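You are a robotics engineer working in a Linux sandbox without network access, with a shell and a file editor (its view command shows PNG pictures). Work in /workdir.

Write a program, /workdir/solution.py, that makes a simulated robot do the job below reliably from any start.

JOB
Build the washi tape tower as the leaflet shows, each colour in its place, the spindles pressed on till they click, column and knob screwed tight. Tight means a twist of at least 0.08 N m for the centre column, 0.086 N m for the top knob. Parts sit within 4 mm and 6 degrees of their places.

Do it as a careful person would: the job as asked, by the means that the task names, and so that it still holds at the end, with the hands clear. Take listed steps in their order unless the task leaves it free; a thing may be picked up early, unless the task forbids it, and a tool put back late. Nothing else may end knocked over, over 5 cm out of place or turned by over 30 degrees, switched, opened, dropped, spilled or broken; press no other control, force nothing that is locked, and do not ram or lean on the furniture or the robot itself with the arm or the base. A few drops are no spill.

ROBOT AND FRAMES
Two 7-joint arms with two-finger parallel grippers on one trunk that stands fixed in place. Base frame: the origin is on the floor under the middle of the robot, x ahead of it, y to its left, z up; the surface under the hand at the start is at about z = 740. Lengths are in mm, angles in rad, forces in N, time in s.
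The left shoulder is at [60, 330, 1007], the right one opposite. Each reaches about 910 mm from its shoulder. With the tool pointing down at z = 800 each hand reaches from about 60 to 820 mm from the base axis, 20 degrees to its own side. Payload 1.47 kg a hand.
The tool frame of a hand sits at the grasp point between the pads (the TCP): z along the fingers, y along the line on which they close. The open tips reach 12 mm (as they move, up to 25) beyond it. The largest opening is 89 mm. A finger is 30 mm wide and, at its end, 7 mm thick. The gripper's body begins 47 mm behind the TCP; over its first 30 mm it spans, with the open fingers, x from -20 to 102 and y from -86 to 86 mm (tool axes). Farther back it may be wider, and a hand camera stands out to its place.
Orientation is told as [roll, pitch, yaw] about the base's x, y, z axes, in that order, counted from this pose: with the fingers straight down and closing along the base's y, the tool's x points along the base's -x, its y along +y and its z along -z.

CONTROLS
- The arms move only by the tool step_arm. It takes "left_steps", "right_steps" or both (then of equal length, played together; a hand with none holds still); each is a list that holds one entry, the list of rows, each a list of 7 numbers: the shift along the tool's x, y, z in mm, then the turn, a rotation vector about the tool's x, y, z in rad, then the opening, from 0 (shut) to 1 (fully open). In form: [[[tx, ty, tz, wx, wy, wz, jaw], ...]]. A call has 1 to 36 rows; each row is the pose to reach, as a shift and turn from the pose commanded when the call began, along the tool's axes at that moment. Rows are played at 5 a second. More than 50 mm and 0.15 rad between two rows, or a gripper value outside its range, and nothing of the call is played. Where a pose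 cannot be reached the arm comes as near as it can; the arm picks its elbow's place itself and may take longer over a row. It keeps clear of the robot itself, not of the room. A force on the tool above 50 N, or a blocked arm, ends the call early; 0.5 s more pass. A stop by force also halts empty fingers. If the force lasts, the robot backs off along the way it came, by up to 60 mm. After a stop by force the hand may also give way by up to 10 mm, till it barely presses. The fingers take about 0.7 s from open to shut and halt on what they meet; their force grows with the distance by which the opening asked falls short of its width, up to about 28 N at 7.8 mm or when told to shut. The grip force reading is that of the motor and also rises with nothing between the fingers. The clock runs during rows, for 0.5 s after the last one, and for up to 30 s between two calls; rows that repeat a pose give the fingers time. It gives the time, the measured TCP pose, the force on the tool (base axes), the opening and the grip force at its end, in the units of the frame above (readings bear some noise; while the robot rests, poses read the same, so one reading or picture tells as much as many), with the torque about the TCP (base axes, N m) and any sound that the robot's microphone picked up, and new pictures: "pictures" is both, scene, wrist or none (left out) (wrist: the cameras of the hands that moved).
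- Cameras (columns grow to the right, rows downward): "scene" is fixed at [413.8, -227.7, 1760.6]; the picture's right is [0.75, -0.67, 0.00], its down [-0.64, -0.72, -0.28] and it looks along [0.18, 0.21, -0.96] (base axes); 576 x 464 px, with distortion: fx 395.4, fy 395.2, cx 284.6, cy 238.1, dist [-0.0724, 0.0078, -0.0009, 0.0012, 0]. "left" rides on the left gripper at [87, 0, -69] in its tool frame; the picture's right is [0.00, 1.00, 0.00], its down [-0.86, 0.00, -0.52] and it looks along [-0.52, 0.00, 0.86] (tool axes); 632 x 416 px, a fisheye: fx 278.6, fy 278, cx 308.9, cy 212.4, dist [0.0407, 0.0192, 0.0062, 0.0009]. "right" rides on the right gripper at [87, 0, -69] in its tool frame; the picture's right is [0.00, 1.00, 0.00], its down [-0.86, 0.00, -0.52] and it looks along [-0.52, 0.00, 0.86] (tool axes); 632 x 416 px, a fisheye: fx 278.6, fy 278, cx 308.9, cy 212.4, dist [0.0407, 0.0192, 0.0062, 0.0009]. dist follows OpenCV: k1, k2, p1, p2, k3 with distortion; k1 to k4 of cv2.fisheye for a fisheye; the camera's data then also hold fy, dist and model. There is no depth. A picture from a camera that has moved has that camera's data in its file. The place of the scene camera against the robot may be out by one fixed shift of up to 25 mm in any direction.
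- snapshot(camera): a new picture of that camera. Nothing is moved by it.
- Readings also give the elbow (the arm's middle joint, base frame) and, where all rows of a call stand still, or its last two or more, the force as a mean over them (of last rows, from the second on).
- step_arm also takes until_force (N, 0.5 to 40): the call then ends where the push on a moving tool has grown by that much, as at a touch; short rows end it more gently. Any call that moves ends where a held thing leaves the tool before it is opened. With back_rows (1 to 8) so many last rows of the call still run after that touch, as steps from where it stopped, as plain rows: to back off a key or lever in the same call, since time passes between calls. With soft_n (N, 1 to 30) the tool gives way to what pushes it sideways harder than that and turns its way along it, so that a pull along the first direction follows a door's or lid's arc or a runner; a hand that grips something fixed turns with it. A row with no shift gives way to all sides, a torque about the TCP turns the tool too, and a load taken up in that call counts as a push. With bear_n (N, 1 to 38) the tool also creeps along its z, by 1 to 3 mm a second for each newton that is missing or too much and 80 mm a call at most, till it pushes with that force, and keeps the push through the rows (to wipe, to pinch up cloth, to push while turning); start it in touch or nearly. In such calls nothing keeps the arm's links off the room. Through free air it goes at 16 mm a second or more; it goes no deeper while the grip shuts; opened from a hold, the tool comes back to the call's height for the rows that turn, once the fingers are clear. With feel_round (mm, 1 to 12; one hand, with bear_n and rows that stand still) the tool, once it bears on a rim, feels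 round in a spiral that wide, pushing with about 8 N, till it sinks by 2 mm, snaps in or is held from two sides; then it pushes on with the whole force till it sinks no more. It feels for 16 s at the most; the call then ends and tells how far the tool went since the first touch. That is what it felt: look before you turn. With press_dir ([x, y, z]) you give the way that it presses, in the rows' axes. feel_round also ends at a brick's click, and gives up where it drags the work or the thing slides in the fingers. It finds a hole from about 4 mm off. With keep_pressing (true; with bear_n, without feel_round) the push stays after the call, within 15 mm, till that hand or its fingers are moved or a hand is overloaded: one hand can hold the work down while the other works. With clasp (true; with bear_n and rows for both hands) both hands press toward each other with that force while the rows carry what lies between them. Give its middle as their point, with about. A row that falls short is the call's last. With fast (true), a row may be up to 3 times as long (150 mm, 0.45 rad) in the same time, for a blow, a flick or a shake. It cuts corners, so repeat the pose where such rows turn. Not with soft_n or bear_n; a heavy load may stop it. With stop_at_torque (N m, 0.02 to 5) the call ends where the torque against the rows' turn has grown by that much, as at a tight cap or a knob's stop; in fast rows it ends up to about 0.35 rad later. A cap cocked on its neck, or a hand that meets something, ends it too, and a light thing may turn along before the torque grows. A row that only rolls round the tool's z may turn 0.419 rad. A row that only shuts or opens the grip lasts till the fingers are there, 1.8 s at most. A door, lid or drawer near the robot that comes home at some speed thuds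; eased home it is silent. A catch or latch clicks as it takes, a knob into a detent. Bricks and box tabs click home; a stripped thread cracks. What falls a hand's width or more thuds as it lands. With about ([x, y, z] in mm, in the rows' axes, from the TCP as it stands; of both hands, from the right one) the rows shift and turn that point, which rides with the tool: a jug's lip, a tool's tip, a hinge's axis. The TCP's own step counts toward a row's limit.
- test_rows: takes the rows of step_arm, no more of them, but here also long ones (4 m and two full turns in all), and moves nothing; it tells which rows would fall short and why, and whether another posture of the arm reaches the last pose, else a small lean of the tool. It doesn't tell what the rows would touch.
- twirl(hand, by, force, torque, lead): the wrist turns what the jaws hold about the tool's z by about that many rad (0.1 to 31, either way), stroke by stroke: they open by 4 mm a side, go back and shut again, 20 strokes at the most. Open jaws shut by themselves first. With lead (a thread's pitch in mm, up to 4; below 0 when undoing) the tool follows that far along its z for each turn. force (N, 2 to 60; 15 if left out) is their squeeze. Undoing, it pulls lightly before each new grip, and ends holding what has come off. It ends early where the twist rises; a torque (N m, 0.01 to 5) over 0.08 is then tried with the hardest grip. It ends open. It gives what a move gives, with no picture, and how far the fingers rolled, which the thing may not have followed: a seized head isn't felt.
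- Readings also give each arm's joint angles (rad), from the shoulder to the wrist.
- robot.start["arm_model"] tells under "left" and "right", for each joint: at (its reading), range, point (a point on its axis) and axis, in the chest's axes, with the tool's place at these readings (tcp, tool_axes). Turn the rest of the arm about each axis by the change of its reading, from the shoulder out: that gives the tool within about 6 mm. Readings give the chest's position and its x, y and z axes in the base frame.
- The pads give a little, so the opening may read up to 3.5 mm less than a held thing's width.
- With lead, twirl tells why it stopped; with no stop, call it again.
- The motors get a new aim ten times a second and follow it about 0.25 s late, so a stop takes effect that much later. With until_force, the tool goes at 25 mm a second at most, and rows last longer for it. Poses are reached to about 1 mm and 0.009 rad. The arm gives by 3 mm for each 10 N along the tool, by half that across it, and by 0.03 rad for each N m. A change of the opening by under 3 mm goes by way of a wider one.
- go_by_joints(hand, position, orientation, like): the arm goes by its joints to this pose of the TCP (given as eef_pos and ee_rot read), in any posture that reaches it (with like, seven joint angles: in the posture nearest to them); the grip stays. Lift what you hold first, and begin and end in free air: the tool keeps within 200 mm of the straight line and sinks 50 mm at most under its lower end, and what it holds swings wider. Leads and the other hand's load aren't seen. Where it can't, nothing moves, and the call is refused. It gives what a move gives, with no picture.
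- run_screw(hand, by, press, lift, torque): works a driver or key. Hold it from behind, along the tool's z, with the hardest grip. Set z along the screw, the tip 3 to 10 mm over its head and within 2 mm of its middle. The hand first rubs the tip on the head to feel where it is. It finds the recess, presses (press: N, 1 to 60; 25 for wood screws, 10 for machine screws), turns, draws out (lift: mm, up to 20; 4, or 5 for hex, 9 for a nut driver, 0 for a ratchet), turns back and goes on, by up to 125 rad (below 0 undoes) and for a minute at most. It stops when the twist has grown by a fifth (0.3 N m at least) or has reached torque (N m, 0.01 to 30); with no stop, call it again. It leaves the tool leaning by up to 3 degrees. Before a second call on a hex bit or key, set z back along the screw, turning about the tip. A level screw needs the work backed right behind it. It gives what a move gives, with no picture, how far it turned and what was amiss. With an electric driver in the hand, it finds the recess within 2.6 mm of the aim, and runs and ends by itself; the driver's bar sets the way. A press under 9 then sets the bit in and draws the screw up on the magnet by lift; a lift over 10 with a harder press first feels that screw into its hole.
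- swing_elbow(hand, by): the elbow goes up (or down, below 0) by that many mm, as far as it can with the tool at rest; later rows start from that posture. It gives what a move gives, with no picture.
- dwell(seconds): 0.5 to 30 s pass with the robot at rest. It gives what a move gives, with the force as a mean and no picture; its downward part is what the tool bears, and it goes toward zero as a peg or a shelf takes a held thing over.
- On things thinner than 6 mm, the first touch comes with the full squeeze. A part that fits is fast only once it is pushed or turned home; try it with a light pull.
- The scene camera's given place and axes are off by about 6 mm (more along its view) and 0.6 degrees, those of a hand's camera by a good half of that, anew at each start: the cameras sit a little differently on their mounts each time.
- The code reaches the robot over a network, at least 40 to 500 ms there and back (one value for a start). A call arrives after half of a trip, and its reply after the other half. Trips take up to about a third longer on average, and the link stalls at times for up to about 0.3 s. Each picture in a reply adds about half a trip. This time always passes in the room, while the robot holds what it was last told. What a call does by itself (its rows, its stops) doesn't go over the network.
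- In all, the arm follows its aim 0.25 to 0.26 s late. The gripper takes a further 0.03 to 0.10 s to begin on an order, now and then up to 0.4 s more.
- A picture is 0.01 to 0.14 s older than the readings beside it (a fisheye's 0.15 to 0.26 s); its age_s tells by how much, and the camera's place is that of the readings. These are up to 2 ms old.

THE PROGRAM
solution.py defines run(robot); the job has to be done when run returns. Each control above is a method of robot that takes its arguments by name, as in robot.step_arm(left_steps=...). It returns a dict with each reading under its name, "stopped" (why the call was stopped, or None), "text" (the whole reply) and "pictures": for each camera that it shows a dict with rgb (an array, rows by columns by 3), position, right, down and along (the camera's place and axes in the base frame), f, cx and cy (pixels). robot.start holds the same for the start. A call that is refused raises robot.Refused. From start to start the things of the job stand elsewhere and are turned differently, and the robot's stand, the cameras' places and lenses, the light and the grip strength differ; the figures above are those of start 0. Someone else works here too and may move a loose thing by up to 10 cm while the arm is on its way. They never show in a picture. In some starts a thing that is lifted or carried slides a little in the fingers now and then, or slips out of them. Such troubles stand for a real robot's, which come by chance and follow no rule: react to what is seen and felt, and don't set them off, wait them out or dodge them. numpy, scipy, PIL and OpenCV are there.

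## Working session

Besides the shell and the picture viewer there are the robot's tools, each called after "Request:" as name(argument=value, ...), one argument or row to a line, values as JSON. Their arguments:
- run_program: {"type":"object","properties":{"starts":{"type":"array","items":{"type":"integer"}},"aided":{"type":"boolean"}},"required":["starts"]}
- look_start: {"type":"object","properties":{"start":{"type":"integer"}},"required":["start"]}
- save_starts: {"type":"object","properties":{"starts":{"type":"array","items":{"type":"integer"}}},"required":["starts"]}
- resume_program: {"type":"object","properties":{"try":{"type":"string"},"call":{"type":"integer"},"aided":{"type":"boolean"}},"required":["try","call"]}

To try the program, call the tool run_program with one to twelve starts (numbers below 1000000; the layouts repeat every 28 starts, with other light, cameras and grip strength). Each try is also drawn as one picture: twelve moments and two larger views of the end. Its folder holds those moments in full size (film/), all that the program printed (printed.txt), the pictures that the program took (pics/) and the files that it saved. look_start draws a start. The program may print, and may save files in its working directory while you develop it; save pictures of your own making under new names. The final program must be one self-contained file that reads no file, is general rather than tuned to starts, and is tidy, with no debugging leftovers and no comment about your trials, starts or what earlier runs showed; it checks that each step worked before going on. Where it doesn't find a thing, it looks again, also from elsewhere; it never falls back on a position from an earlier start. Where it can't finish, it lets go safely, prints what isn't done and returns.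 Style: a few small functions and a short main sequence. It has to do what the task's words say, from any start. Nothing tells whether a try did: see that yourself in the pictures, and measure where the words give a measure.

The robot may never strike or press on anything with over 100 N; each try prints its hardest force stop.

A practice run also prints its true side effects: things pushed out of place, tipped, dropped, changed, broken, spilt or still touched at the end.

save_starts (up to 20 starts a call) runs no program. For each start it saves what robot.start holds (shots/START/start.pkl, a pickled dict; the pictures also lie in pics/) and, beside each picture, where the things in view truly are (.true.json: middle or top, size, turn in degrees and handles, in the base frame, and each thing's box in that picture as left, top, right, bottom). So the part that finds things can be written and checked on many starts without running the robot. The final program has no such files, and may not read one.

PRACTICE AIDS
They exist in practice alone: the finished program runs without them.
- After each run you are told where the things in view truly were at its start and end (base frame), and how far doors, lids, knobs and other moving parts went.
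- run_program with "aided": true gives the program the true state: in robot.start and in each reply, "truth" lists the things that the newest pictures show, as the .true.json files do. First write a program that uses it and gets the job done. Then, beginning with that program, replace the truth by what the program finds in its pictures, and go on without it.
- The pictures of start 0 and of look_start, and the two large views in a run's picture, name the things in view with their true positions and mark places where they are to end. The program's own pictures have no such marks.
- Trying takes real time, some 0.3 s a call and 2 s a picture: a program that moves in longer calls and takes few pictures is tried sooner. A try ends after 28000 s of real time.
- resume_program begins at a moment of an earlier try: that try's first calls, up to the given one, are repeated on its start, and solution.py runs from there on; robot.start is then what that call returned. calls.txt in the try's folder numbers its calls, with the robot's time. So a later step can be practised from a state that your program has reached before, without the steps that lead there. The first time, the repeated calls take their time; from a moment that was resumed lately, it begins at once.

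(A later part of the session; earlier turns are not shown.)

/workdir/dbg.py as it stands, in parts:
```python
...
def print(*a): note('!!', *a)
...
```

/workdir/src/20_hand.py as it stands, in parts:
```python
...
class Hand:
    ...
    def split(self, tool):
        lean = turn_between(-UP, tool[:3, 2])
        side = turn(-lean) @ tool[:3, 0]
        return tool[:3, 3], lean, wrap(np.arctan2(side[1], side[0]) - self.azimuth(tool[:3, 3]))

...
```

```bash
cd /workdir && cat picrun.py t_white.py && python - <<'E'
import glob, cv2, numpy as np
ims=[]
for d in sorted(glob.glob('runs/026_start*')):
    f=sorted(glob.glob(d+'/film/11_*.png'))[0]
    im=cv2.imread(f); print(d, im.shape, sorted(glob.glob(d+'/pics/*.png'))[-2:])
E
```

```text
from replay import *
import json,os
class PicRun:
    """views of an unaided run, from its pics folder"""
    def __init__(s,name):
        s.dir=f'runs/{name}/pics/'; s.files=[f[:-4] for f in sorted(os.listdir(s.dir)) if f.endswith('.png') and not f.startswith('000')]
        st=pickle.load(open(f"shots/{int(name.split('start')[1])%28}/start.pkl",'rb'))
        s.bench=b=Bench(types.SimpleNamespace(start=st)); s.H={h.side:h for h in b.hands}; s.nominal={h.side:h.mount for h in b.hands}; s.V={}
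    def view(s,i,width=FULL_OPENING):
        if i not in s.V:
            f=s.files[i]; p=json.load(open(s.dir+f+'.json')); p['rgb']=cv2.imread(s.dir+f+'.png')[...,::-1].copy(); h=s.H[f.split('_')[1]]
            h.pose=pose(p['position'],Rotation.from_matrix(np.column_stack([p[k] for k in('right','down','along')])).as_matrix())@np.linalg.inv(s.nominal[h.side]); h.width=width
            s.V[i]=View(p,h)
        return s.V[i]
    def bearings(s):
        b=s.bench; V=[s.view(i) for i in range(8)]; extra=iter([s.view(i) for i in range(8,14)])
        for h in b.hands: h.white=table_white([v for v in V if v.hand is h]); h.look=lambda *a,**k: next(extra)
        b.base=refined(BASE,find_base(V),V,LEVEL_SPREAD,reaches=(8,6,4,3))[0]
        for h in reversed(b.hands): b.calibrate(h,[v for v in V if v.hand is h])
        b.mat=find_mat(V); s.leaflet=find_leaflet([v for v in V if v.tool[0,3]>600],b.mat); b.floor=floor_map(b.mat,s.leaflet)
        return b,V
from picrun import *
r=PicRun('026_start1035'); b,V=r.bearings(); P=np.array([570,406,740.])
ims=[]
for i0 in (0,14):
    V=[r.view(i) for i in range(i0,i0+8)]
    g=b.ground(MAP_LOW,MAP_HIGH); layers=np.nan_to_num(g,nan=740)+LAYERS[:,None,None,None]*UP; sh=votes(V,layers,['white'])['white']
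    sc=sum(cv2.filter2D(a,-1,l) for a,l in zip(sh,stencil(ROLL,np.eye(3),True)) if l.any())*np.isfinite(g[...,2])
    near=np.linalg.norm(g[...,:2]-P[:2],axis=-1)<6; print('score at truth %.2f max %.2f'%(sc[near].max(),sc.max()))
    for pl in guesses(ROLL,'white',sh,g,8):
        p=fitted(ROLL,'white',pl,V); print('  ',p.middle.round(),'q%.2f'%p.quality)
    p=fitted(ROLL,'white',[pose(P)],V); print('at truth',p.middle.round(1),'q%.2f'%p.quality,'colour %.2f'%colour_fit(*p.kind,p.place,p.views),[v.colours(apply(p.place,ring(12)*19.5+15*UP)).mean(0).round(2) for v in p.views],[v.colours(P+ring(12)*40).mean(0).round(2) for v in p.views])
    ims+=[overlay(v,[p.piece],50,220)[:,:,:] for v in p.views]
    x,y=np.argwhere(near)[0]; ims.append(cv2.resize(np.dstack([np.uint8(255*sh[2,x-25:x+30,y-25:y+30])]*3),(220,220),interpolation=0))
grid(ims,4,'view/w.png')
runs/026_start1009 (400, 640, 3) ['runs/026_start1009/pics/448_right.png', 'runs/026_start1009/pics/456_right.png']
runs/026_start1010 (400, 640, 3) ['runs/026_start1010/pics/346_right.png', 'runs/026_start1010/pics/352_right.png']
runs/026_start1012 (400, 640, 3) ['runs/026_start1012/pics/402_left.png', 'runs/026_start1012/pics/408_left.png']
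runs/026_start1013 (400, 640, 3) ['runs/026_start1013/pics/447_right.png', 'runs/026_start1013/pics/453_right.png']
runs/026_start1014 (400, 640, 3) ['runs/026_start1014/pics/422_left.png', 'runs/026_start1014/pics/429_left.png']
runs/026_start1015 (400, 640, 3) ['runs/026_start1015/pics/379_right.png', 'runs/026_start1015/pics/388_right.png']
runs/026_start1017 (400, 640, 3) ['runs/026_start1017/pics/493_left.png', 'runs/026_start1017/pics/500_left.png']
runs/026_start1018 (400, 640, 3) ['runs/026_start1018/pics/381_right.png', 'runs/026_start1018/pics/388_right.png']
runs/026_start1029 (400, 640, 3) ['runs/026_start1029/pics/411_right.png', 'runs/026_start1029/pics/417_right.png']
runs/026_start1031 (400, 640, 3) ['runs/026_start1031/pics/514_left.png', 'runs/026_start1031/pics/520_left.png']
runs/026_start1034 (400, 640, 3) ['runs/026_start1034/pics/373_right.png', 'runs/026_start1034/pics/380_right.png']
runs/026_start1035 (400, 640, 3) ['runs/026_start1035/pics/538_left.png', 'runs/026_start1035/pics/543_left.png']
```

```bash
cd /workdir && sed -n 760,1100p solution.py
```

```text
def floor_map(mat, leaflet):
    """Cells at the height of the table, the mat, the leaflet, the things behind it and the side wall."""
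    cells = cells_of(MAP_LOW, MAP_HIGH, TABLE_TOP)
    sheet = apply(np.linalg.inv(leaflet), cells)
    beyond = np.where(abs(sheet[..., 1]) < LEAFLET_WIDTH / 2 + 4, sheet[..., 0], cells[..., 0] - mat[1][0] - 145)
    cells[..., 2] += np.maximum(beyond, 0) * np.tan(LEAFLET_SLOPE) + 1000 * (cells[..., 1] < mat[0][1] - 290)
    cells[np.all((cells[..., :2] > mat[0]) & (cells[..., :2] < mat[1]), axis=-1), 2] = MAT_TOP
    return cells


class Bench:
    """What is known of the work place: its furniture, the tower so far and the loose parts."""

    def __init__(self, robot):
        self.hands = [Hand(robot, side) for side in ("left", "right")]
        self.built, self.loose, self.active = [], [], self.hands[1]
        self.base = self.mat = self.floor = self.lifted = None
        self.focus = np.array([500.0, 0.0, TABLE_TOP])
        self.round, self.chance = 0, np.random.default_rng(0)
        self.survey_spins = itertools.cycle((0.0, 0.55, -0.55))

    def whim(self):
        """A random share in the choice of poses, so that a step that drags on is not tried the same way again."""
        return 0.1 * max(self.round - 2, 0) * self.chance.random()

    def use(self, hand):
        """Only one hand works at a time; the other one waits at its side."""
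        if self.active is not hand:
            self.active.park()
        self.active = hand
        return hand

    def use_nearest(self, point):
        return self.use(min(self.hands, key=lambda hand: np.linalg.norm(hand.shoulder - point)))

    def tower(self, base=None):
        base = self.base if base is None else base
        return [Part(BASE, "light wood", base)] + [step.moved(base) for step in self.built + PEGS]

    def missing(self):
        """The kinds of the parts that are still needed and whose places are not known."""
        kinds = [step.kind for step in STEPS if step not in self.built]
        for part in self.loose + [hand.load for hand in self.hands if hand.load]:
            kinds.remove(part.kind)
        return kinds

    def clear_height(self):
        """The height above which nothing stands in the way."""
        return 16 + max(part.top() for part in self.tower() + self.loose)

    def heights(self, without=None):
        """Maps of the highest thing over each cell, with a narrow and with a wide margin."""
        top = np.float32(self.floor[..., 2])
        for part in self.tower() + self.loose:
            if part is not without:
                points = apply(part.place, part.shape.corners)
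                np.maximum.at(top, cell_index(points), points[:, 2])
        top = cv2.morphologyEx(top, cv2.MORPH_CLOSE, np.ones((3, 3), np.uint8))
        return [cv2.dilate(top, cv2.getStructuringElement(cv2.MORPH_ELLIPSE, (size, size))) for size in (3, 11)]

    def ground(self, low, high):
        """The cells between two corners, at the height where a part could rest, or at none."""
        low, high = np.maximum(low, self.mat[0] - (250, 290)), np.minimum(high, self.mat[1] + (130, 290))
        rows, columns = cell_index(np.array([low, high]))
        cells = self.floor[slice(*rows), slice(*columns)].copy()
        cells[..., 2] = np.where(cells[..., 2] == MAT_TOP, MAT_TOP, np.where(cells[..., 2] < 755, TABLE_TOP, np.nan))
        cells[np.linalg.norm((cells - self.base[:3, 3])[..., :2], axis=-1) < BASE.radius, 2] = MAT_TOP + BASE_HEIGHT
        for part in self.tower() + self.loose:
            cells[part.covers(cells), 2] = np.nan
        return cells

    def overview(self):
        """Pictures of the whole table, from other places than the last time."""
        views, spin = [], next(self.survey_spins)
        for hand in self.hands:
            self.use(hand)
            goals = [hand.reaching_out([x, hand.sign * y - 50 * spin, z], lean, spin) for (x, y, z), lean in SURVEY]
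            views += [hand.look(goal, 930, opening=FULL_OPENING) for goal in goals]
        return views

    def get_bearings(self):
        """Find the furniture, the base and all parts, and calibrate the cameras on the way."""
        views = self.overview()
        for hand in self.hands:
            hand.white = table_white([view for view in views if view.hand is hand])
        self.base = refined(BASE, find_base(views), views, LEVEL_SPREAD, reaches=(8, 6, 4, 3))[0]
        for hand in reversed(self.hands):
            self.calibrate(self.use(hand), [view for view in views if view.hand is hand])
        self.mat = find_mat(views)
        self.floor = floor_map(self.mat, find_leaflet([view for view in views if view.tool[0, 3] > 600], self.mat))
        self.search_table(views)
        if self.missing():
            self.search_table()

    def calibrate(self, hand, views):
        """Find how the camera sits on the hand, from pictures of the base at different spins."""
        over = hand.raised(hand.reaching_out(self.base[:3, 3]), 1000)[:3, 3] * [1, 1, 0] + UP * 885
        views = views + [hand.look(hand.reaching_out(over, 0, spin), 885) for spin in (-2.0, 0.0, 2.0)]
        mount, base, back = hand.mount, self.base, np.linalg.inv(self.base)

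        def motion(change):
            for view in views:
                view.set_mount(mount @ nudge(change[6:]))
            return base @ nudge(change) @ back

        change, support, _ = align([part.piece for part in self.tower()], views, motion,
                                   LEVEL_SPREAD + [4, 4, 4, 0.01, 0.01, 0.01], reaches=(10, 8, 5, 3, 2, 2, 2))
        if support < 0.5:
            raise Setback(f"the {hand.side} camera's pictures of the base do not agree")
        self.base, hand.mount = motion(change) @ base, mount @ nudge(change[6:])
        for view in views:
            view.mask_gripper()

    def tower_at(self, base, views, hiders=()):
        """Whether the pictures show the tower at about this pose; if so, its pose is measured anew."""
        tower, back = self.tower(base), np.linalg.inv(base)
        firm = [part.piece for part in tower if part.shape not in (ROLL, COLLAR)]
        hiders = [*hiders, *(part.piece for part in tower + self.loose if part.shape in (ROLL, COLLAR))]
        change, support, _ = align(firm, views, lambda change: base @ nudge(change) @ back, LEVEL_SPREAD,
                                   reaches=(8, 5, 3, 2, 2), hiders=hiders)
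        if support > 0.33:
            self.base = base @ nudge(change)
        return support > 0.33

    def search_table(self, views=None):
        if not views:
            views = self.overview()
            self.follow_tower(views)
        self.loose = []
        self.loose = find_parts(views, self.missing(), self.ground(MAP_LOW, MAP_HIGH), self.tower())

    def follow_tower(self, views):
        return self.tower_at(self.base, views) or self.tower_at(find_base(views), views)

    def search_near(self, hand, point):
        """Look from three sides at what lies round a point; returns the pictures."""
        over = hand.raised(hand.reaching_out(point, 0.2), 960)[:3, 3]
        views = [hand.look(hand.reaching_out(over, 0.2, spin), 930, opening=None if hand.load else FULL_OPENING)
                 for spin in np.array([-1.2, 0.0, 1.2]) + 2 * self.whim()]
        if np.linalg.norm((point - self.base[:3, 3])[:2]) < 180:
            self.follow_tower(views)
        near = [part for part in self.loose if np.abs(part.middle - point)[:2].max() < 130]
        self.loose = [part for part in self.loose if part not in near]
        self.loose += find_parts(views, self.missing(), self.ground(point[:2] - 170, point[:2] + 170),
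                                 self.tower() + self.loose, 0.39)
        for part in near:  # a neighbour that these pictures leave open stays on the map
            if part.kind in self.missing() and not part.covers(point) and not any(map(part.overlaps, self.loose)):
                self.loose.append(part)
        return views

    def search_tower(self, kind, views):
        """Look for a part that has fallen onto the tower, on each of its levels."""
        middle, alike = self.base[:2, 3], [part for part in self.tower() if part.kind == kind]
        found = [part for level in {round(part.top()) for part in self.tower()}
                 for part in find_parts(views, [kind], cells_of(middle - 110, middle + 110, level), alike)]
        cells = self.ground(middle - 72, middle + 72)[::4, ::4]
        found.append(scanned(*kind, cells[np.isfinite(cells[..., 2])], views))
        found = [part for part in found if part.quality > 0.33 and not any(map(part.overlaps, alike))]
        self.loose += sorted(found, key=lambda part: part.quality)[-1:]

    def still_there(self, part, view):
        """Check a part against a close picture and measure its pose anew."""
        level = abs(np.sin(2 * tilt_of(part.place))) < 0.04
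        hiders = [other.piece for other in self.tower() + self.loose
                  if other is not part and np.linalg.norm(other.middle - part.middle) < 150]
        spread = [2, 2, 0.1, 1e-4, 1e-4, 0.05] if level else [2, 2, 1, 0.04, 0.04, 0.05]
        place, support, _ = refined(part.shape, part.place, [view], spread, reaches=(5, 3, 2, 2), hiders=hiders)
        part.quality = support * np.sqrt(colour_fit(*part.kind, place, [view], shaded=True))
        if not level and np.linalg.norm((place - part.place)[:3, 3]) < 3:
            place = refined(part.shape, place, [view, view, *part.views], spread, reaches=(3, 2), hiders=hiders)[0]
        part.place = place
        return part.quality > 0.27

    def on_seat(self, step, view):
        """Whether a picture shows the step's part at its place on the tower."""
        part = step.moved(self.base)
        return self.still_there(part, view) and np.linalg.norm(part.middle - step.moved(self.base).middle) < 3


# ---------------------------------------------------------------- planning

# For each shape: its width in the fingers, the stretch of its axis on which the pads may bear,
# the point on it that the fingers go for, and how far they reach past that point.
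HOLDS = {COLUMN: (18.0, (12, 56), 43.0, 12.0), SPINDLE: (28.0, (2, 52), 42.0, 12.0), ROLL: (43.5, (0, 15), 7.5, 9.0),
         CROWN: (26.0, (0, 9.2), 4.6, 6.0), COLLAR: (23.5, (0, 9.2), 4.6, 6.0), KNOB: (29.6, (9, 22.5), 16.0, 9.0)}
TIP_MARGIN, RELEASE_GAP, CROWN_GRIP = 1.6, 9.0, 29.0
FIRM_HOLD, BARE_HOLD = 0.42, 0.2
SCREWED = {COLUMN: 0.16, KNOB: 0.2}  # the twist to which they are tightened, N m
FASTENED = (COLUMN, SPINDLE, KNOB)


@functools.lru_cache(None)
def gripper_points(width, gap):
    return np.vstack([finger_points(width, 6), finger_points(width + gap, 6), GRIPPER_BODY])


def intrusion(top, tool, points):
    """How far the tool would have to rise for these of its points to clear the height map."""
    points = apply(tool, points)
    return (top[cell_index(points)] - points[:, 2]).max()


def bearing_length(shape, hold):
    """The length of the line along which the pads touch a part; hold is the tool's pose in the part's frame."""
    width, stretch, _, _ = HOLDS[shape]
    line = np.arange(*stretch, 0.5)[:, None] * UP + [CROWN_GRIP * (shape is CROWN), 0, 0]
    x, _, z = apply(np.linalg.inv(hold), line).T
    return 0.5 * np.sum((abs(x) < 14) & (z < fingertip(width) - 0.5) & (z > -10))


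def spins(shape, start=0.0):
    """The turns about its own axis that leave a shape as it was."""
    return [pose(axes=turn(UP * angle)) for angle in (THIRDS if shape is CROWN else start + np.arange(24) * np.pi / 12)]


@functools.lru_cache(None)
def holds(shape):
    """Poses of the tool in a part's frame, with the fingers closing along its y axis, and what speaks against each."""
    width, _, height, depth = HOLDS[shape]
    tips = np.array([[x, 0, fingertip(width)] for x in (-15, 15)])
    spot, flips = ((CROWN_GRIP, 0, height), (0, 1)) if shape is CROWN else ((0, 0, height), (0,))
    found = []
    for lean, aside, flip in itertools.product(np.arange(-15, 17) * np.pi / 16, (0, -5, 5, -10, 10), flips):
        hold = pose(spot, turn([0, lean, 0]) @ turn(UP * np.pi * flip) @ POINTING_DOWN)
        hold = hold @ pose((aside, 0, depth - fingertip(width)))
        if abs(lean) < 0.9:
            hold = shifted(hold, UP * max(TIP_MARGIN - apply(hold, tips)[:, 2].min(), 0))
        if lean or not aside or shape not in SCREWED:
            found.append((hold, min(abs(lean), 1) + 0.03 * abs(aside) + 0.3 * flip))
    return found


def grasps(bench, part, maps, least=FIRM_HOLD, among=None):
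    """The ways to pick a part up, the best first, as (hand, tool pose, the part in the tool's frame, finger gap).

    The pads must bear on at least this share of the length that they would have in the open."""
    narrow, wide = maps
    width, stretch = HOLDS[part.shape][:2]
    enough = min(stretch[1] - stretch[0] - TIP_MARGIN, 22)
    across = np.cross(part.place[:3, 2], UP) @ part.place[:3, :3]
    found = []
    for spin in spins(part.shape, np.arctan2(across[1], across[0])):
        frame = part.place @ spin
        for hold, cost in (among or holds(part.shape)) if abs(frame[2, 1]) < 0.45 else ():
            tool = frame @ hold
            for hand in [hand for hand in bench.hands if hand.can_reach(tool)]:
                for gap in (18.0, 8.0):
                    rise = max(intrusion(narrow, tool, gripper_points(width, gap)) + TIP_MARGIN, 0)
                    lifted = shifted(tool, UP * rise)
                    bearing = min(bearing_length(part.shape, np.linalg.inv(frame) @ lifted) / enough, 1)
                    crowding = np.clip(intrusion(wide, lifted, gripper_points(width, gap)), 0, 12) / 12
                    if bearing > least:
                        found.append((cost + 3 * (1 - bearing) + 0.5 * crowding + 0.4 * (gap < 10) + abs(frame[2, 1])
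                                      + strain(hand, lifted) + 0.15 * (hand is not bench.active) + bench.whim(),
                                      (hand, lifted, Part(*part.kind, np.linalg.inv(lifted) @ frame), gap)))
                    if rise < 0.5 and crowding == 0:
                        break
    return [grasp for _, grasp in sorted(found, key=lambda entry: entry[0])]


def strain(hand, tool):
    """What speaks against a tool pose: lean, a stretched arm, a far side and much spin."""
    position, lean, spin = hand.split(tool)
    return (0.5 * lean @ lean + 0.3 * np.exp(-hand.slack(tool) / 15) + 0.02 * spin ** 2
            + 0.3 * min(hand.sign * hand.azimuth(position), 0) ** 2)


def shortfall(load, goal, top):
    """How far above its goal a held part is when the gripper meets the height map."""
    return max(intrusion(top, goal @ np.linalg.inv(load.place), gripper_points(HOLDS[load.shape][0], RELEASE_GAP)), 0)


def best_placing(bench, hand, load, goals, seat, maps, near):
    """Of these poses for a held part, the one that suits the hand best, coming from the tool pose near.

    On its seat a part takes less lean, and one that is to be screwed on must be in line with the wrist.
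    One that already sits askew in the fingers may be let go a little early."""
    hold, found = np.linalg.inv(load.place), []
    if seat and (hold[2, 2] > -0.79 or load.shape in SCREWED and (hold[2, 2] > -0.9988 or abs(load.place[0, 3]) > 2.5)):
        return None
    allowance = 6.0 if load is hand.load and not (seat and load.shape in FASTENED) else 0.6
    for goal in goals:
        tool = goal @ hold
        if hand.can_reach(tool) and (short := shortfall(load, goal, maps[0])) < allowance:
            crowding = np.clip(intrusion(maps[1], tool, gripper_points(HOLDS[load.shape][0] + 12, 0)), 0, 12) / 12
            spin = abs(hand.split(tool)[2] - hand.split(near)[2])
            found.append((strain(hand, tool) + 0.3 * short + 0.5 * crowding + 0.1 * spin + bench.whim(), goal))
    return next((goal for _, goal in sorted(found, key=lambda entry: entry[0])
                 if abs(goal[2, 2]) > 0.5 or can_be_righted(bench, Part(*load.kind, goal), maps)), None)


def can_be_righted(bench, part, maps):
    """Whether a lying part can be gripped from half way between above and its top, with some room to spare."""
    halfway = [entry for entry in holds(part.shape) if np.isclose(entry[0][2, 2], -np.sqrt(0.5))]
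    return all(grasps(bench, part.moved(pose(by)), maps, among=halfway) for by in 8 * ring(3))


def free_spots(bench, part):
    """Points of level ground that both hands reach well, as far as can be from other things."""
    cells = bench.floor[cell_index(cells_of((360, -160), (680, 161))[::10, ::10])].reshape(-1, 3)
    around = bench.floor[cell_index(cells[:, None] + (75 if part.shape is CROWN else 40) * ring(8))]
    cells = np.array([cell for cell in cells[np.ptp(around[..., 2], axis=1) == 0]
                      if all(hand.can_reach(hand.reaching_out(cell + 40 * UP)) for hand in bench.hands)])
    room = np.min([np.linalg.norm((cells - other.middle)[:, :2], axis=1) - other.shape.radius - other.shape.arms
                   - 0.3 * other.shape.height for other in bench.tower() + bench.loose if other is not part], axis=0)
    return cells[np.argsort(0.1 * abs(cells[:, 1]) - np.minimum(room, 110))[:3]]


def destinations(bench, part, step):
    """Sets of poses to which a part may go, the most wanted first, each with the step that it would finish.

    After the step's seat come free spots, where the part is put as nearly upright as one grip allows."""
    if step and step.kind == part.kind:
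        yield [bench.base @ step.place @ spin for spin in spins(step.shape)], step
    spots = free_spots(bench, part)
    for tilts in ((0,), (-np.pi / 2, np.pi / 2), (np.pi,)):
        yield [resting(part.shape, turn(UP * angle) @ turn([0, tilt, 0]), spot)
               for spot in spots for tilt in tilts for angle in np.arange(16) * np.pi / 8], None


def plan_grasp(bench, part, step, least):
    """The best grasp among those that get the part to the most wanted destination, or None."""
    maps = bench.heights(without=part)
    choices = grasps(bench, part, maps, least)
    for goals, seat in destinations(bench, part, step):
        tried = set()
        for hand, tool, load, gap in choices:
            key = hand, (load.place.round(1) + 0).tobytes()
            if key not in tried and best_placing(bench, hand, load, goals, seat, maps, tool) is not None:
                return hand, tool, load, gap
            tried.add(key)
    return None


def plan_placing(bench, hand, step):
    """The pose to which the hand takes what it holds, and the step that this finishes, if any.

    If nothing better can be done, the part is put on a free spot just as it hangs."""
    maps = bench.heights()
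    for goals, seat in destinations(bench, hand.load, step):
        goal = best_placing(bench, hand, hand.load, goals, seat, maps, hand.pose)
```

```bash
cd /workdir && sed -n 1100,1410p solution.py
```

```text
        goal = best_placing(bench, hand, hand.load, goals, seat, maps, hand.pose)
        if goal is not None:
            return goal, seat
    spot = free_spots(bench, hand.load)[0]
    return resting(hand.load.shape, (hand.reaching_out(spot) @ hand.load.place)[:3, :3], spot), None


# ---------------------------------------------------------------- handling

SIDESTEPS = [pose(offset) for offset in [0 * UP, *1.1 * ring(6)[[0, 3, 1, 4, 2, 5]], *2.1 * ring(12)[1::2]]]
TWISTS = [pose(axes=turn(UP * angle)) for angle in (0, 0.025, -0.025, 0.05, -0.05)]
# For each shape, the tips that it has to go over: their height above the base's foot, how far past them
# it must get to be on, how the hand feels for them, and with what push.
ENTRIES = {COLUMN: [(36.0, 5.0, SIDESTEPS, 3)], SPINDLE: [(36.0, 5.0, SIDESTEPS, 3)], ROLL: [(80.0, 7.0, SIDESTEPS, 3)],
           CROWN: [(106.6, 4.0, SIDESTEPS, 3), (91.3, 4.0, TWISTS, 6)],
           COLLAR: [(106.6, 4.0, SIDESTEPS, 3)], KNOB: [(106.6, 1.9, SIDESTEPS, 3)]}
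CLOSE_UP_BIAS = np.array([0.4, 0, 0])  # a held part lies this much nearer the camera than its outline suggests


def choose_part(bench, step):
    """The part to take up next for a step, with a grasp; a neighbour that is in the way goes first."""
    parts = sorted((part for part in bench.loose if part.kind == step.kind),
                   key=lambda part: 200 * tilt_of(part.place) + np.linalg.norm(part.middle - bench.base[:3, 3]))
    if not parts:
        raise Setback(f"the {step.name} is not to be seen")
    bench.focus = parts[0].middle
    gaps = {other: np.linalg.norm(other.middle - bench.focus) - other.shape.reach - parts[0].shape.reach
            for other in bench.loose if other not in parts}
    neighbours = [other for other in sorted(gaps, key=gaps.get) if gaps[other] < 50]
    for least, part in itertools.product((FIRM_HOLD, BARE_HOLD), parts + neighbours):
        grasp = plan_grasp(bench, part, step, least)
        if grasp:
            bench.focus = part.middle
            return part, grasp
    raise Setback(f"the fingers cannot get at the {step.name}")


def grips(hand, shape):
    return -5 < hand.width - HOLDS[shape][0] < 2


def pick_up(bench, step):
    """Look at the chosen part from close by, grip it and check the grip."""
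    part, (hand, tool, load, gap) = choose_part(bench, step)
    width, planned = HOLDS[part.shape][0], part.place
    view = bench.use(hand).look(tool, bench.clear_height() + 25, opening=width + gap)
    if not bench.still_there(part, view) or np.linalg.norm(part.middle - bench.focus) > 4:
        raise Setback(f"the {part.name} is not where it was")
    tool = part.place @ np.linalg.inv(planned) @ tool
    frame = tool @ load.place
    rise = intrusion(bench.heights(part)[0], tool, gripper_points(width, gap)) + TIP_MARGIN
    tool = shifted(tool, UP * np.clip(rise, 0, 3))
    for way in ([hand.raised(tool, hand.aim[2, 3] - 10), shifted(tool, 30 * UP)], [tool]):
        if not hand.settle(*way, within=1.2, until_force=7):
            raise Setback(f"the fingers met something on their way to the {part.name}")
    hand.move(opening=0)
    if not grips(hand, part.shape):
        raise Setback(f"the fingers did not get hold of the {part.name}")
    held = np.linalg.inv(hand.pose) @ frame
    lean = rotation_vector(held[:3, :3] @ load.place[:3, :3].T) * [0, 1, 0]
    hand.load = Part(*part.kind, pose(held[:3, 3] * [1, 0, 1], turn(lean) @ load.place[:3, :3]))
    bench.loose.remove(part)
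    bench.lifted = part.kind


def check_load(hand, view):
    """Measure how the part sits in the fingers; tells whether it was seen.

    It counts as having slid, or as having swung too, only where that fits the picture clearly better."""
    load, pads = hand.load, hand.pose @ pose(UP * 16)
    place = hand.pose @ load.place

    def attempt(swing, drop, spread):
        start = shifted(pads @ pose(axes=turn([0, swing, 0])) @ np.linalg.inv(pads) @ place, -UP * drop)
        found, support, _ = refined(load.shape, start, [view], spread, hand.pose[:3, :3], reaches=(4, 3, 2, 2))
        return support * np.sqrt(colour_fit(*load.kind, found, [view], shaded=True)), found

    options = [(*attempt(0, 0, [0.5, 0.2, 0.1, 0.003, 0.005, 0.003]), 1.0)]
    options += [(*attempt(0, drop, [2, 0.2, 3, 0.003, 0.005, 0.003]), 0.85) for drop in (0, 4, 9)]
    options += [(*attempt(swing, drop, [2, 0.2, 3, 0.003, 0.1, 0.003]), 0.72)
                for drop in (0, 4, 9) for swing in (0, -0.2, 0.2)]
    quality, place, _ = max(options, key=lambda option: option[0] * option[2])
    if quality > 0.2:
        load.place = shifted(np.linalg.inv(hand.pose) @ place, CLOSE_UP_BIAS)
    return quality > 0.2


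def carry(bench, hand, goal):
    """Take the held part high above its goal; returns a picture from there."""
    load, bench.focus = hand.load, goal[:3, 3]
    tool, corners = goal @ np.linalg.inv(load.place), apply(load.place, load.shape.corners)
    hang = max(25, *(-(corners @ axes[2, :3]).min() for axes in (tool, hand.pose)))
    return hand.look(tool, bench.clear_height() + hang)


def approach(hand, goal, height):
    """Bring the held part straight down to this height over its goal."""
    tool = goal @ np.linalg.inv(hand.load.place)
    if not hand.settle(hand.raised(tool, hand.aim[2, 3] - 10), shifted(tool, UP * height), within=2, until_force=7):
        raise Setback(f"the {hand.load.name} met something on its way down")


def height_over(hand, goal):
    return (hand.pose @ hand.load.place - goal)[2, 3]


def lower(hand, goal, height, force, stride):
    """Let the held part down to this height over its goal, or until it meets something; returns the height reached."""
    hand.move(shifted(hand.aim, UP * (height - height_over(hand, goal))), until_force=force, stride=stride)
    if not grips(hand, hand.load.shape):
        raise Setback(f"the {hand.load.name} slipped out")
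    return height_over(hand, goal)


def thread_on(hand, goal, entry, depth, search, force):
    """Lower the held part over a tip at this height above its goal.

    Where it rubs on the chamfer it gets a firmer push; where it lands on the rim the hand feels round."""
    hold = np.linalg.inv(hand.load.place)
    for offset in search:
        hand.settle(shifted(goal @ offset @ hold, UP * (entry + 2)), point=hand.load.place[:3, 3])
        height = lower(hand, goal, entry - depth - 2.5, force, 0.8)
        if entry - depth <= height < entry - 1.2:
            height = lower(hand, goal, entry - depth - 2.5, force + 3, 0.8)
        if height < entry - depth:
            return goal @ offset
    raise Setback(f"the {hand.load.name} does not go on")


def click_home(hand, goal):
    for force in (12, 16, 22):
        lower(hand, goal, -0.4 * force, force, 1.5)
        if "snap" in hand.reply["text"]:
            return
    raise Setback(f"the {hand.load.name} does not click")


def slide_home(hand, goal):
    if not any(lower(hand, goal, -1.5, force, 3) < 1.5 for force in (4, 6, 9)):
        raise Setback(f"the {hand.load.name} does not go home")


def screw_tight(hand, goal):
    """Turn the held part down its thread until the twist rises to its torque; if it jams or spins, undo it."""
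    if lower(hand, goal, -2, 3, 0.8) < 0.5:
        raise Setback(f"the {hand.load.name} has missed its thread")
    turned = 0.0
    for _ in range(4):
        reply = hand.twirl(by=25, lead=1, force=25, torque=SCREWED[hand.load.shape])
        turned += reply["fingers rolled"]
        if "torque" in (reply["stopped"] or ""):
            if turned > 2 * np.pi:
                return
            break
    hand.twirl(by=-4 * np.pi, lead=-1, force=25)
    raise Setback(f"the {hand.load.name} does not get tight")


def release(bench, hand):
    hand.load = None
    hand.move(opening=hand.width + RELEASE_GAP)
    hand.move(hand.raised(hand.aim, bench.clear_height() + 25))


def line_up(bench, hand, step, goal):
    """Over the tower, measure both it and the held part; returns the goal as it now lies."""
    load, on_base = hand.load, np.linalg.inv(bench.base) @ goal
    view = carry(bench, hand, goal)
    if not check_load(hand, view):
        raise Setback(f"the {load.name} is not in the fingers as it should be")
    if not bench.tower_at(bench.base, [view], [load.moved(hand.pose).piece]):
        raise Setback("the tower is not where it was")
    if best_placing(bench, hand, load, [bench.base @ on_base], step, bench.heights(), hand.pose) is None:
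        raise Setback(f"the {load.name} has shifted in the fingers")
    return bench.base @ on_base


def fit(bench, hand, step, goal):
    """Put the held part on its seat and make sure of it: by the twist, by the click or by a picture."""
    goal = line_up(bench, hand, step, goal)
    approach(hand, goal, ENTRIES[step.shape][0][0] - step.place[2, 3] + 5)
    for entry, *manner in ENTRIES[step.shape]:
        goal = thread_on(hand, goal, entry - step.place[2, 3], *manner)
    if step.shape in FASTENED:
        (screw_tight if step.shape in SCREWED else click_home)(hand, goal)
    else:
        slide_home(hand, shifted(goal, UP * min(shortfall(hand.load, goal, bench.heights()[0]), 6)))
    release(bench, hand)
    if step.shape not in FASTENED and not bench.on_seat(step, hand.look()):
        raise Setback(f"the {step.name} is not to be seen on its seat")
    bench.built.append(step)


def set_aside(bench, hand, goal):
    """Put the held part on a free spot, to be taken up again with a better grip."""
    load, axes = hand.load, hand.load.place[:3, :3]
    seen = check_load(hand, carry(bench, hand, goal))
    if not np.allclose(load.place[:3, :3], axes, atol=0.1):
        raise Setback(f"the {load.name} has swung in the fingers")
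    approach(hand, goal, shortfall(load, goal, bench.heights()[0]) + (5 if seen else 25))
    lower(hand, goal, -8, 2.5, 1)
    bench.loose.append(Part(*load.kind, goal))
    release(bench, hand)


def put_down(bench, hand, step):
    """Take the held part to the step's seat if this grip allows it, or else to a free spot."""
    goal, seat = plan_placing(bench, hand, step)
    if seat:
        fit(bench, hand, seat, goal)
    else:
        set_aside(bench, hand, goal)


def take_as_seated(bench, step, views, enough):
    """If enough (all or any) of the pictures show the part last lifted on its seat, go on from there."""
    lost = step.kind == bench.lifted and step.kind in bench.missing()
    if not lost or not enough(bench.on_seat(step, view) for view in views):
        return False
    if step.shape in FASTENED:
        bench.loose.append(step.moved(shifted(bench.base, 3 * UP)))
    else:
        bench.built.append(step)
    return True


def track_down(bench, step):
    """Look for the step's part all over the table, and then on the tower."""
    bench.search_table()
    if step.kind in bench.missing():
        views = bench.search_near(bench.use_nearest(bench.base[:3, 3]), bench.base[:3, 3])
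        if step.kind in bench.missing() and not take_as_seated(bench, step, views, any):
            bench.search_tower(step.kind, views)


def recover(bench, step):
    """After a setback, find out whether a part is still in the fingers, and where everything else is."""
    hand = bench.active
    if hand.load:
        hand.move(opening=0)
        if not grips(hand, hand.load.shape):
            hand.load, bench.focus = None, hand.pose[:3, 3]
    if not hand.load:
        release(bench, hand)
        hand = bench.use_nearest(bench.focus)
    views = bench.search_near(hand, bench.focus)
    if not hand.load and bench.missing() and not take_as_seated(bench, step, views, all):
        track_down(bench, step)


# ---------------------------------------------------------------- the job

MOST_ROUNDS, MOST_FAILURES = 24, 8  # for one step: rounds in all, and setbacks in a row


def prepare(bench):
    for _ in range(3):
        try:
            return bench.get_bearings()
        except Setback as setback:
            print(f"Looking again: {setback}.")
    raise Setback("the work place could not be made out")


def carry_out(bench, step):
    """Get the step's part onto its seat, by way of free spots where one grip will not do."""
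    failures = 0
    for number in range(MOST_ROUNDS):
        bench.round = number
        try:
            if failures:
                recover(bench, step)
            if step not in bench.built and not bench.active.load:
                pick_up(bench, step)
                failures = 0
            if bench.active.load:
                put_down(bench, bench.active, step if failures < 2 else None)
            failures = 0
        except Setback as setback:
            print(f"Trying again: {setback}.")
            failures += 1
        if step in bench.built:
            return
        if failures == MOST_FAILURES:
            break
    raise Setback(f"the {step.name} could not be fitted")


def withdraw(bench):
    """Set down what is still held and take the hand out of the way."""
    hand = bench.active
    with contextlib.suppress(Setback):
        if hand.load:
            put_down(bench, hand, None)
    with contextlib.suppress(Setback):
        if hand.load:
            hand.move(shifted(hand.aim, UP * (TABLE_TOP - hand.aim[2, 3])), until_force=3)
            release(bench, hand)
        hand.park()


def run(robot):
    bench = Bench(robot)
    try:
        prepare(bench)
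        for step in STEPS:
            carry_out(bench, step)
        print("The tower is built.")
    except Setback as setback:
        print(f"Stopped: {setback}. Not done: {', '.join(step.name for step in STEPS if step not in bench.built)}.")
    withdraw(bench)
```

```bash
cd /workdir && python - <<'E'
import glob, cv2, numpy as np
im=cv2.imread('runs/026_start1009/film.png'); print(im.shape)
ims=[]
for d in sorted(glob.glob('runs/026_start*')):
    im=cv2.imread(d+'/film.png'); H,W=im.shape[:2]
    ims.append(im)
print(H,W)
E
tail -5 runs/026_start1009/calls.txt
```

```text
(1000, 1280, 3)
1000 1280
419 1082.8 s twirl
420 1083.9 s step_arm
421 1084.9 s step_arm
422 1085.9 s step_arm
423 1089.5 s step_arm
```

View /workdir/runs/026_start1031/film.png

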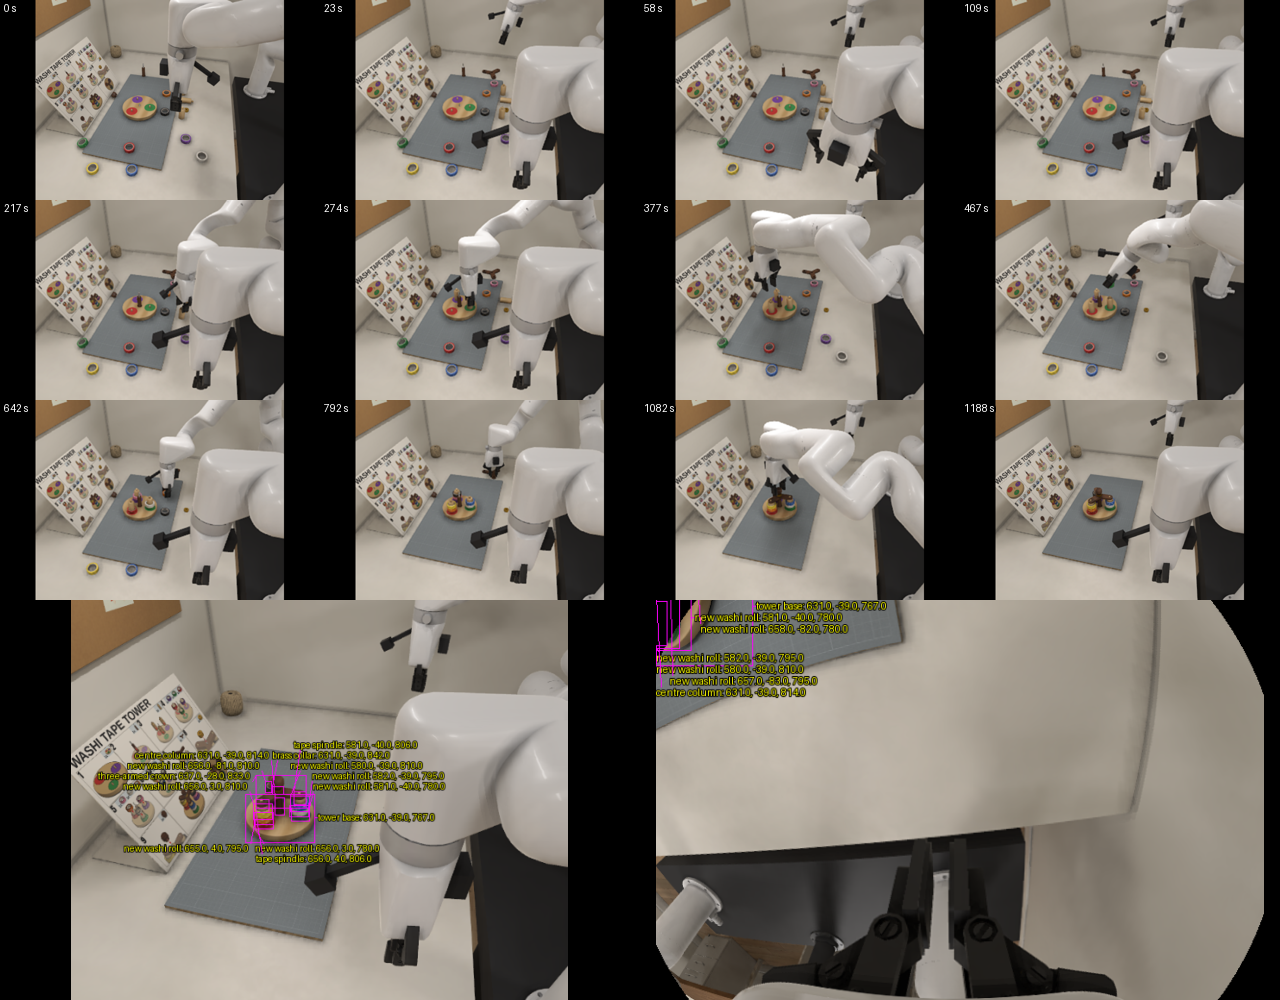

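```bash
cd /workdir && cat > endsheet.py <<'E'
import glob, cv2, numpy as np, sys
run=sys.argv[1]; tiles=[]
for d in sorted(glob.glob(f'runs/{run}_start*')):
    im=cv2.imread(sorted(glob.glob(d+'/film/11_*.png'))[0])
    big=cv2.imread(d+'/film.png')[600:,:640]
    m=(big[...,0]>200)&(big[...,2]>200)&(big[...,1]<70)
    ys,xs=np.nonzero(m); cx,cy=(int(np.median(xs)),int(np.median(ys))) if len(xs) else (320,200)
    crop=cv2.getRectSubPix(im,(100,100),(cx,cy)); crop=cv2.resize(crop,(260,260),interpolation=cv2.INTER_CUBIC)
    cv2.putText(crop,d.split('start')[1],(4,16),0,0.55,(0,0,255),2); tiles.append(crop)
while len(tiles)%4: tiles.append(0*tiles[0])
cv2.imwrite('view/end.png',np.vstack([np.hstack(tiles[i:i+4]) for i in range(0,len(tiles),4)]))
E
python endsheet.py 026
```

```text
(no output)
```

View /workdir/view/end.png

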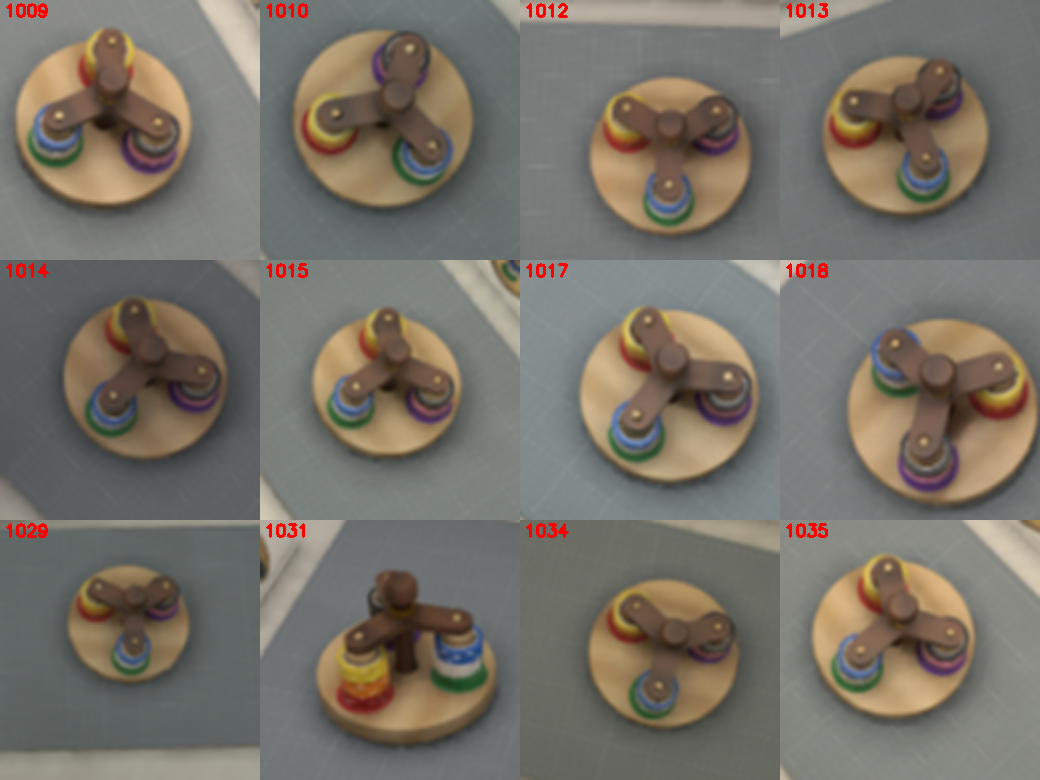

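```bash
cd /workdir && cat t_find3.py replay.py && ls runs | awk -F_ '{print $1}' | uniq -c | tail -12 && python t_white.py
```

```text
from replay import *
import sys
for d in sorted(glob.glob(f'runs/{sys.argv[1]}_start*')):
    if len(sys.argv)>2 and d.split('start')[1] not in sys.argv[2:]: continue
    r=Run(d[5:]); b=r.at(14); V=[r.view(k) for k in range(8)]; old=b.loose; t=time.time()
    b.built=[]; b.active.load=None; b.search_table(V)
    odd=[]
    for p in b.loose:
        o=min([q for q in old if q.kind==p.kind] or old,key=lambda q:np.linalg.norm(q.middle-p.middle))
        e=np.linalg.norm(o.middle-p.middle); dt=np.degrees(tilt_of(p.place)-tilt_of(o.place))
        if e>2 or abs(dt)>4 or p.quality<.36: odd.append(f'{p.name} q{p.quality:.2f} d{e:.1f} t{np.degrees(tilt_of(p.place)):.0f}/{np.degrees(tilt_of(o.place)):.0f}')
    print(d[5:],len(b.loose),'%.0fs'%(time.time()-t),'minq %.2f'%min(p.quality for p in b.loose),odd,flush=True)
from dev import *
import types
np.set_printoptions(suppress=True,linewidth=200,precision=2)
SH={s.name:s for s in (COLUMN,SPINDLE,ROLL,CROWN,COLLAR,KNOB)}
class Run:
    def __init__(s,name):
        s.name=name; s.L=pickle.load(open(f'runs/{name}/log.pkl','rb'))
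        st=pickle.load(open(f"shots/{int(name.split('start')[1])%28}/start.pkl",'rb'))
        s.bench=b=Bench(types.SimpleNamespace(start=st)); s.H={h.side:h for h in b.hands}
        for h in b.hands:
            l=[l for l in s.L if l['side']==h.side and l['white'] is not None]
            if l: h.mount,h.white=l[-1]['mount'],l[-1]['white']
        s.V={}
    def view(s,i):
        if i not in s.V:
            l=s.L[i]; h=s.H[l['side']]; h.pose,h.width=l['tool'],l['width']; p=dict(l['pic']); p['rgb']=cv2.imdecode(p['rgb'],1)
            s.V[i]=View(p,h); s.V[i].truth=l['truth']
        return s.V[i]
    def at(s,i):
        b,l=s.bench,s.L[i]
        if b.mat is None:
            if s.L[-1].get('furniture'): b.mat,s.leaflet=s.L[-1]['furniture']
            else:
                V=[s.view(k) for k in range(8)]; b.mat=find_mat(V); s.leaflet=find_leaflet([v for v in V if v.tool[0,3]>600],b.mat)
            b.floor=floor_map(b.mat,s.leaflet)
        b.base=l['base']; b.built=STEPS[:l['built']]; b.loose=[Part(SH[n],c,p) for n,c,p in l['loose']]
        h=b.active=s.H[l['side']]; h.pose=h.aim=l['tool']; h.width=l['width']
        h.load=l['load'] and Part(SH[l['load'][0]],*l['load'][1:])
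        return b
      1 015
      1 016
      1 017
      1 018
      4 019
     12 020
      1 021
     12 022
      4 023
      8 024
      6 025
     12 026
score at truth 0.13 max 0.24
   [350. 591. 752.] q0.10
   [208. 487. 755.] q0.18
   [371. 549. 747.] q0.02
   [246. 488. 762.] q0.11
   [905. 296. 747.] q0.09
   [349. 568. 763.] q0.09
   [787.   6. 761.] q0.31
   [459.   6. 770.] q0.46
at truth [570.4 407.2 747.5] q0.60 colour 0.61 [array([1.11, 1.17, 1.22], dtype=float32), array([1.02, 1.04, 1.06], dtype=float32), array([1.02, 1.04, 1.07], dtype=float32)] [array([1.1 , 1.11, 1.13], dtype=float32), array([0.98, 0.97, 0.97], dtype=float32), array([0.99, 1.  , 1.01], dtype=float32)]
score at truth 0.09 max 0.20
   [244. 311. 761.] q0.16
   [248. 390. 754.] q0.02
   [909. 298. 754.] q0.09
   [260. 360. 762.] q0.02
   [222. 309. 762.] q0.06
   [787. 274. 761.] q0.21
   [787. 253. 761.] q0.35
   [211. 457. 754.] q0.23
at truth [570.1 406.9 747.5] q0.61 colour 0.61 [array([1.11, 1.17, 1.2 ], dtype=float32), array([1.11, 1.15, 1.18], dtype=float32), array([1.01, 1.02, 1.04], dtype=float32)] [array([1.09, 1.1 , 1.1 ], dtype=float32), array([1.09, 1.09, 1.1 ], dtype=float32), array([0.72, 0.71, 0.71], dtype=float32)]
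```

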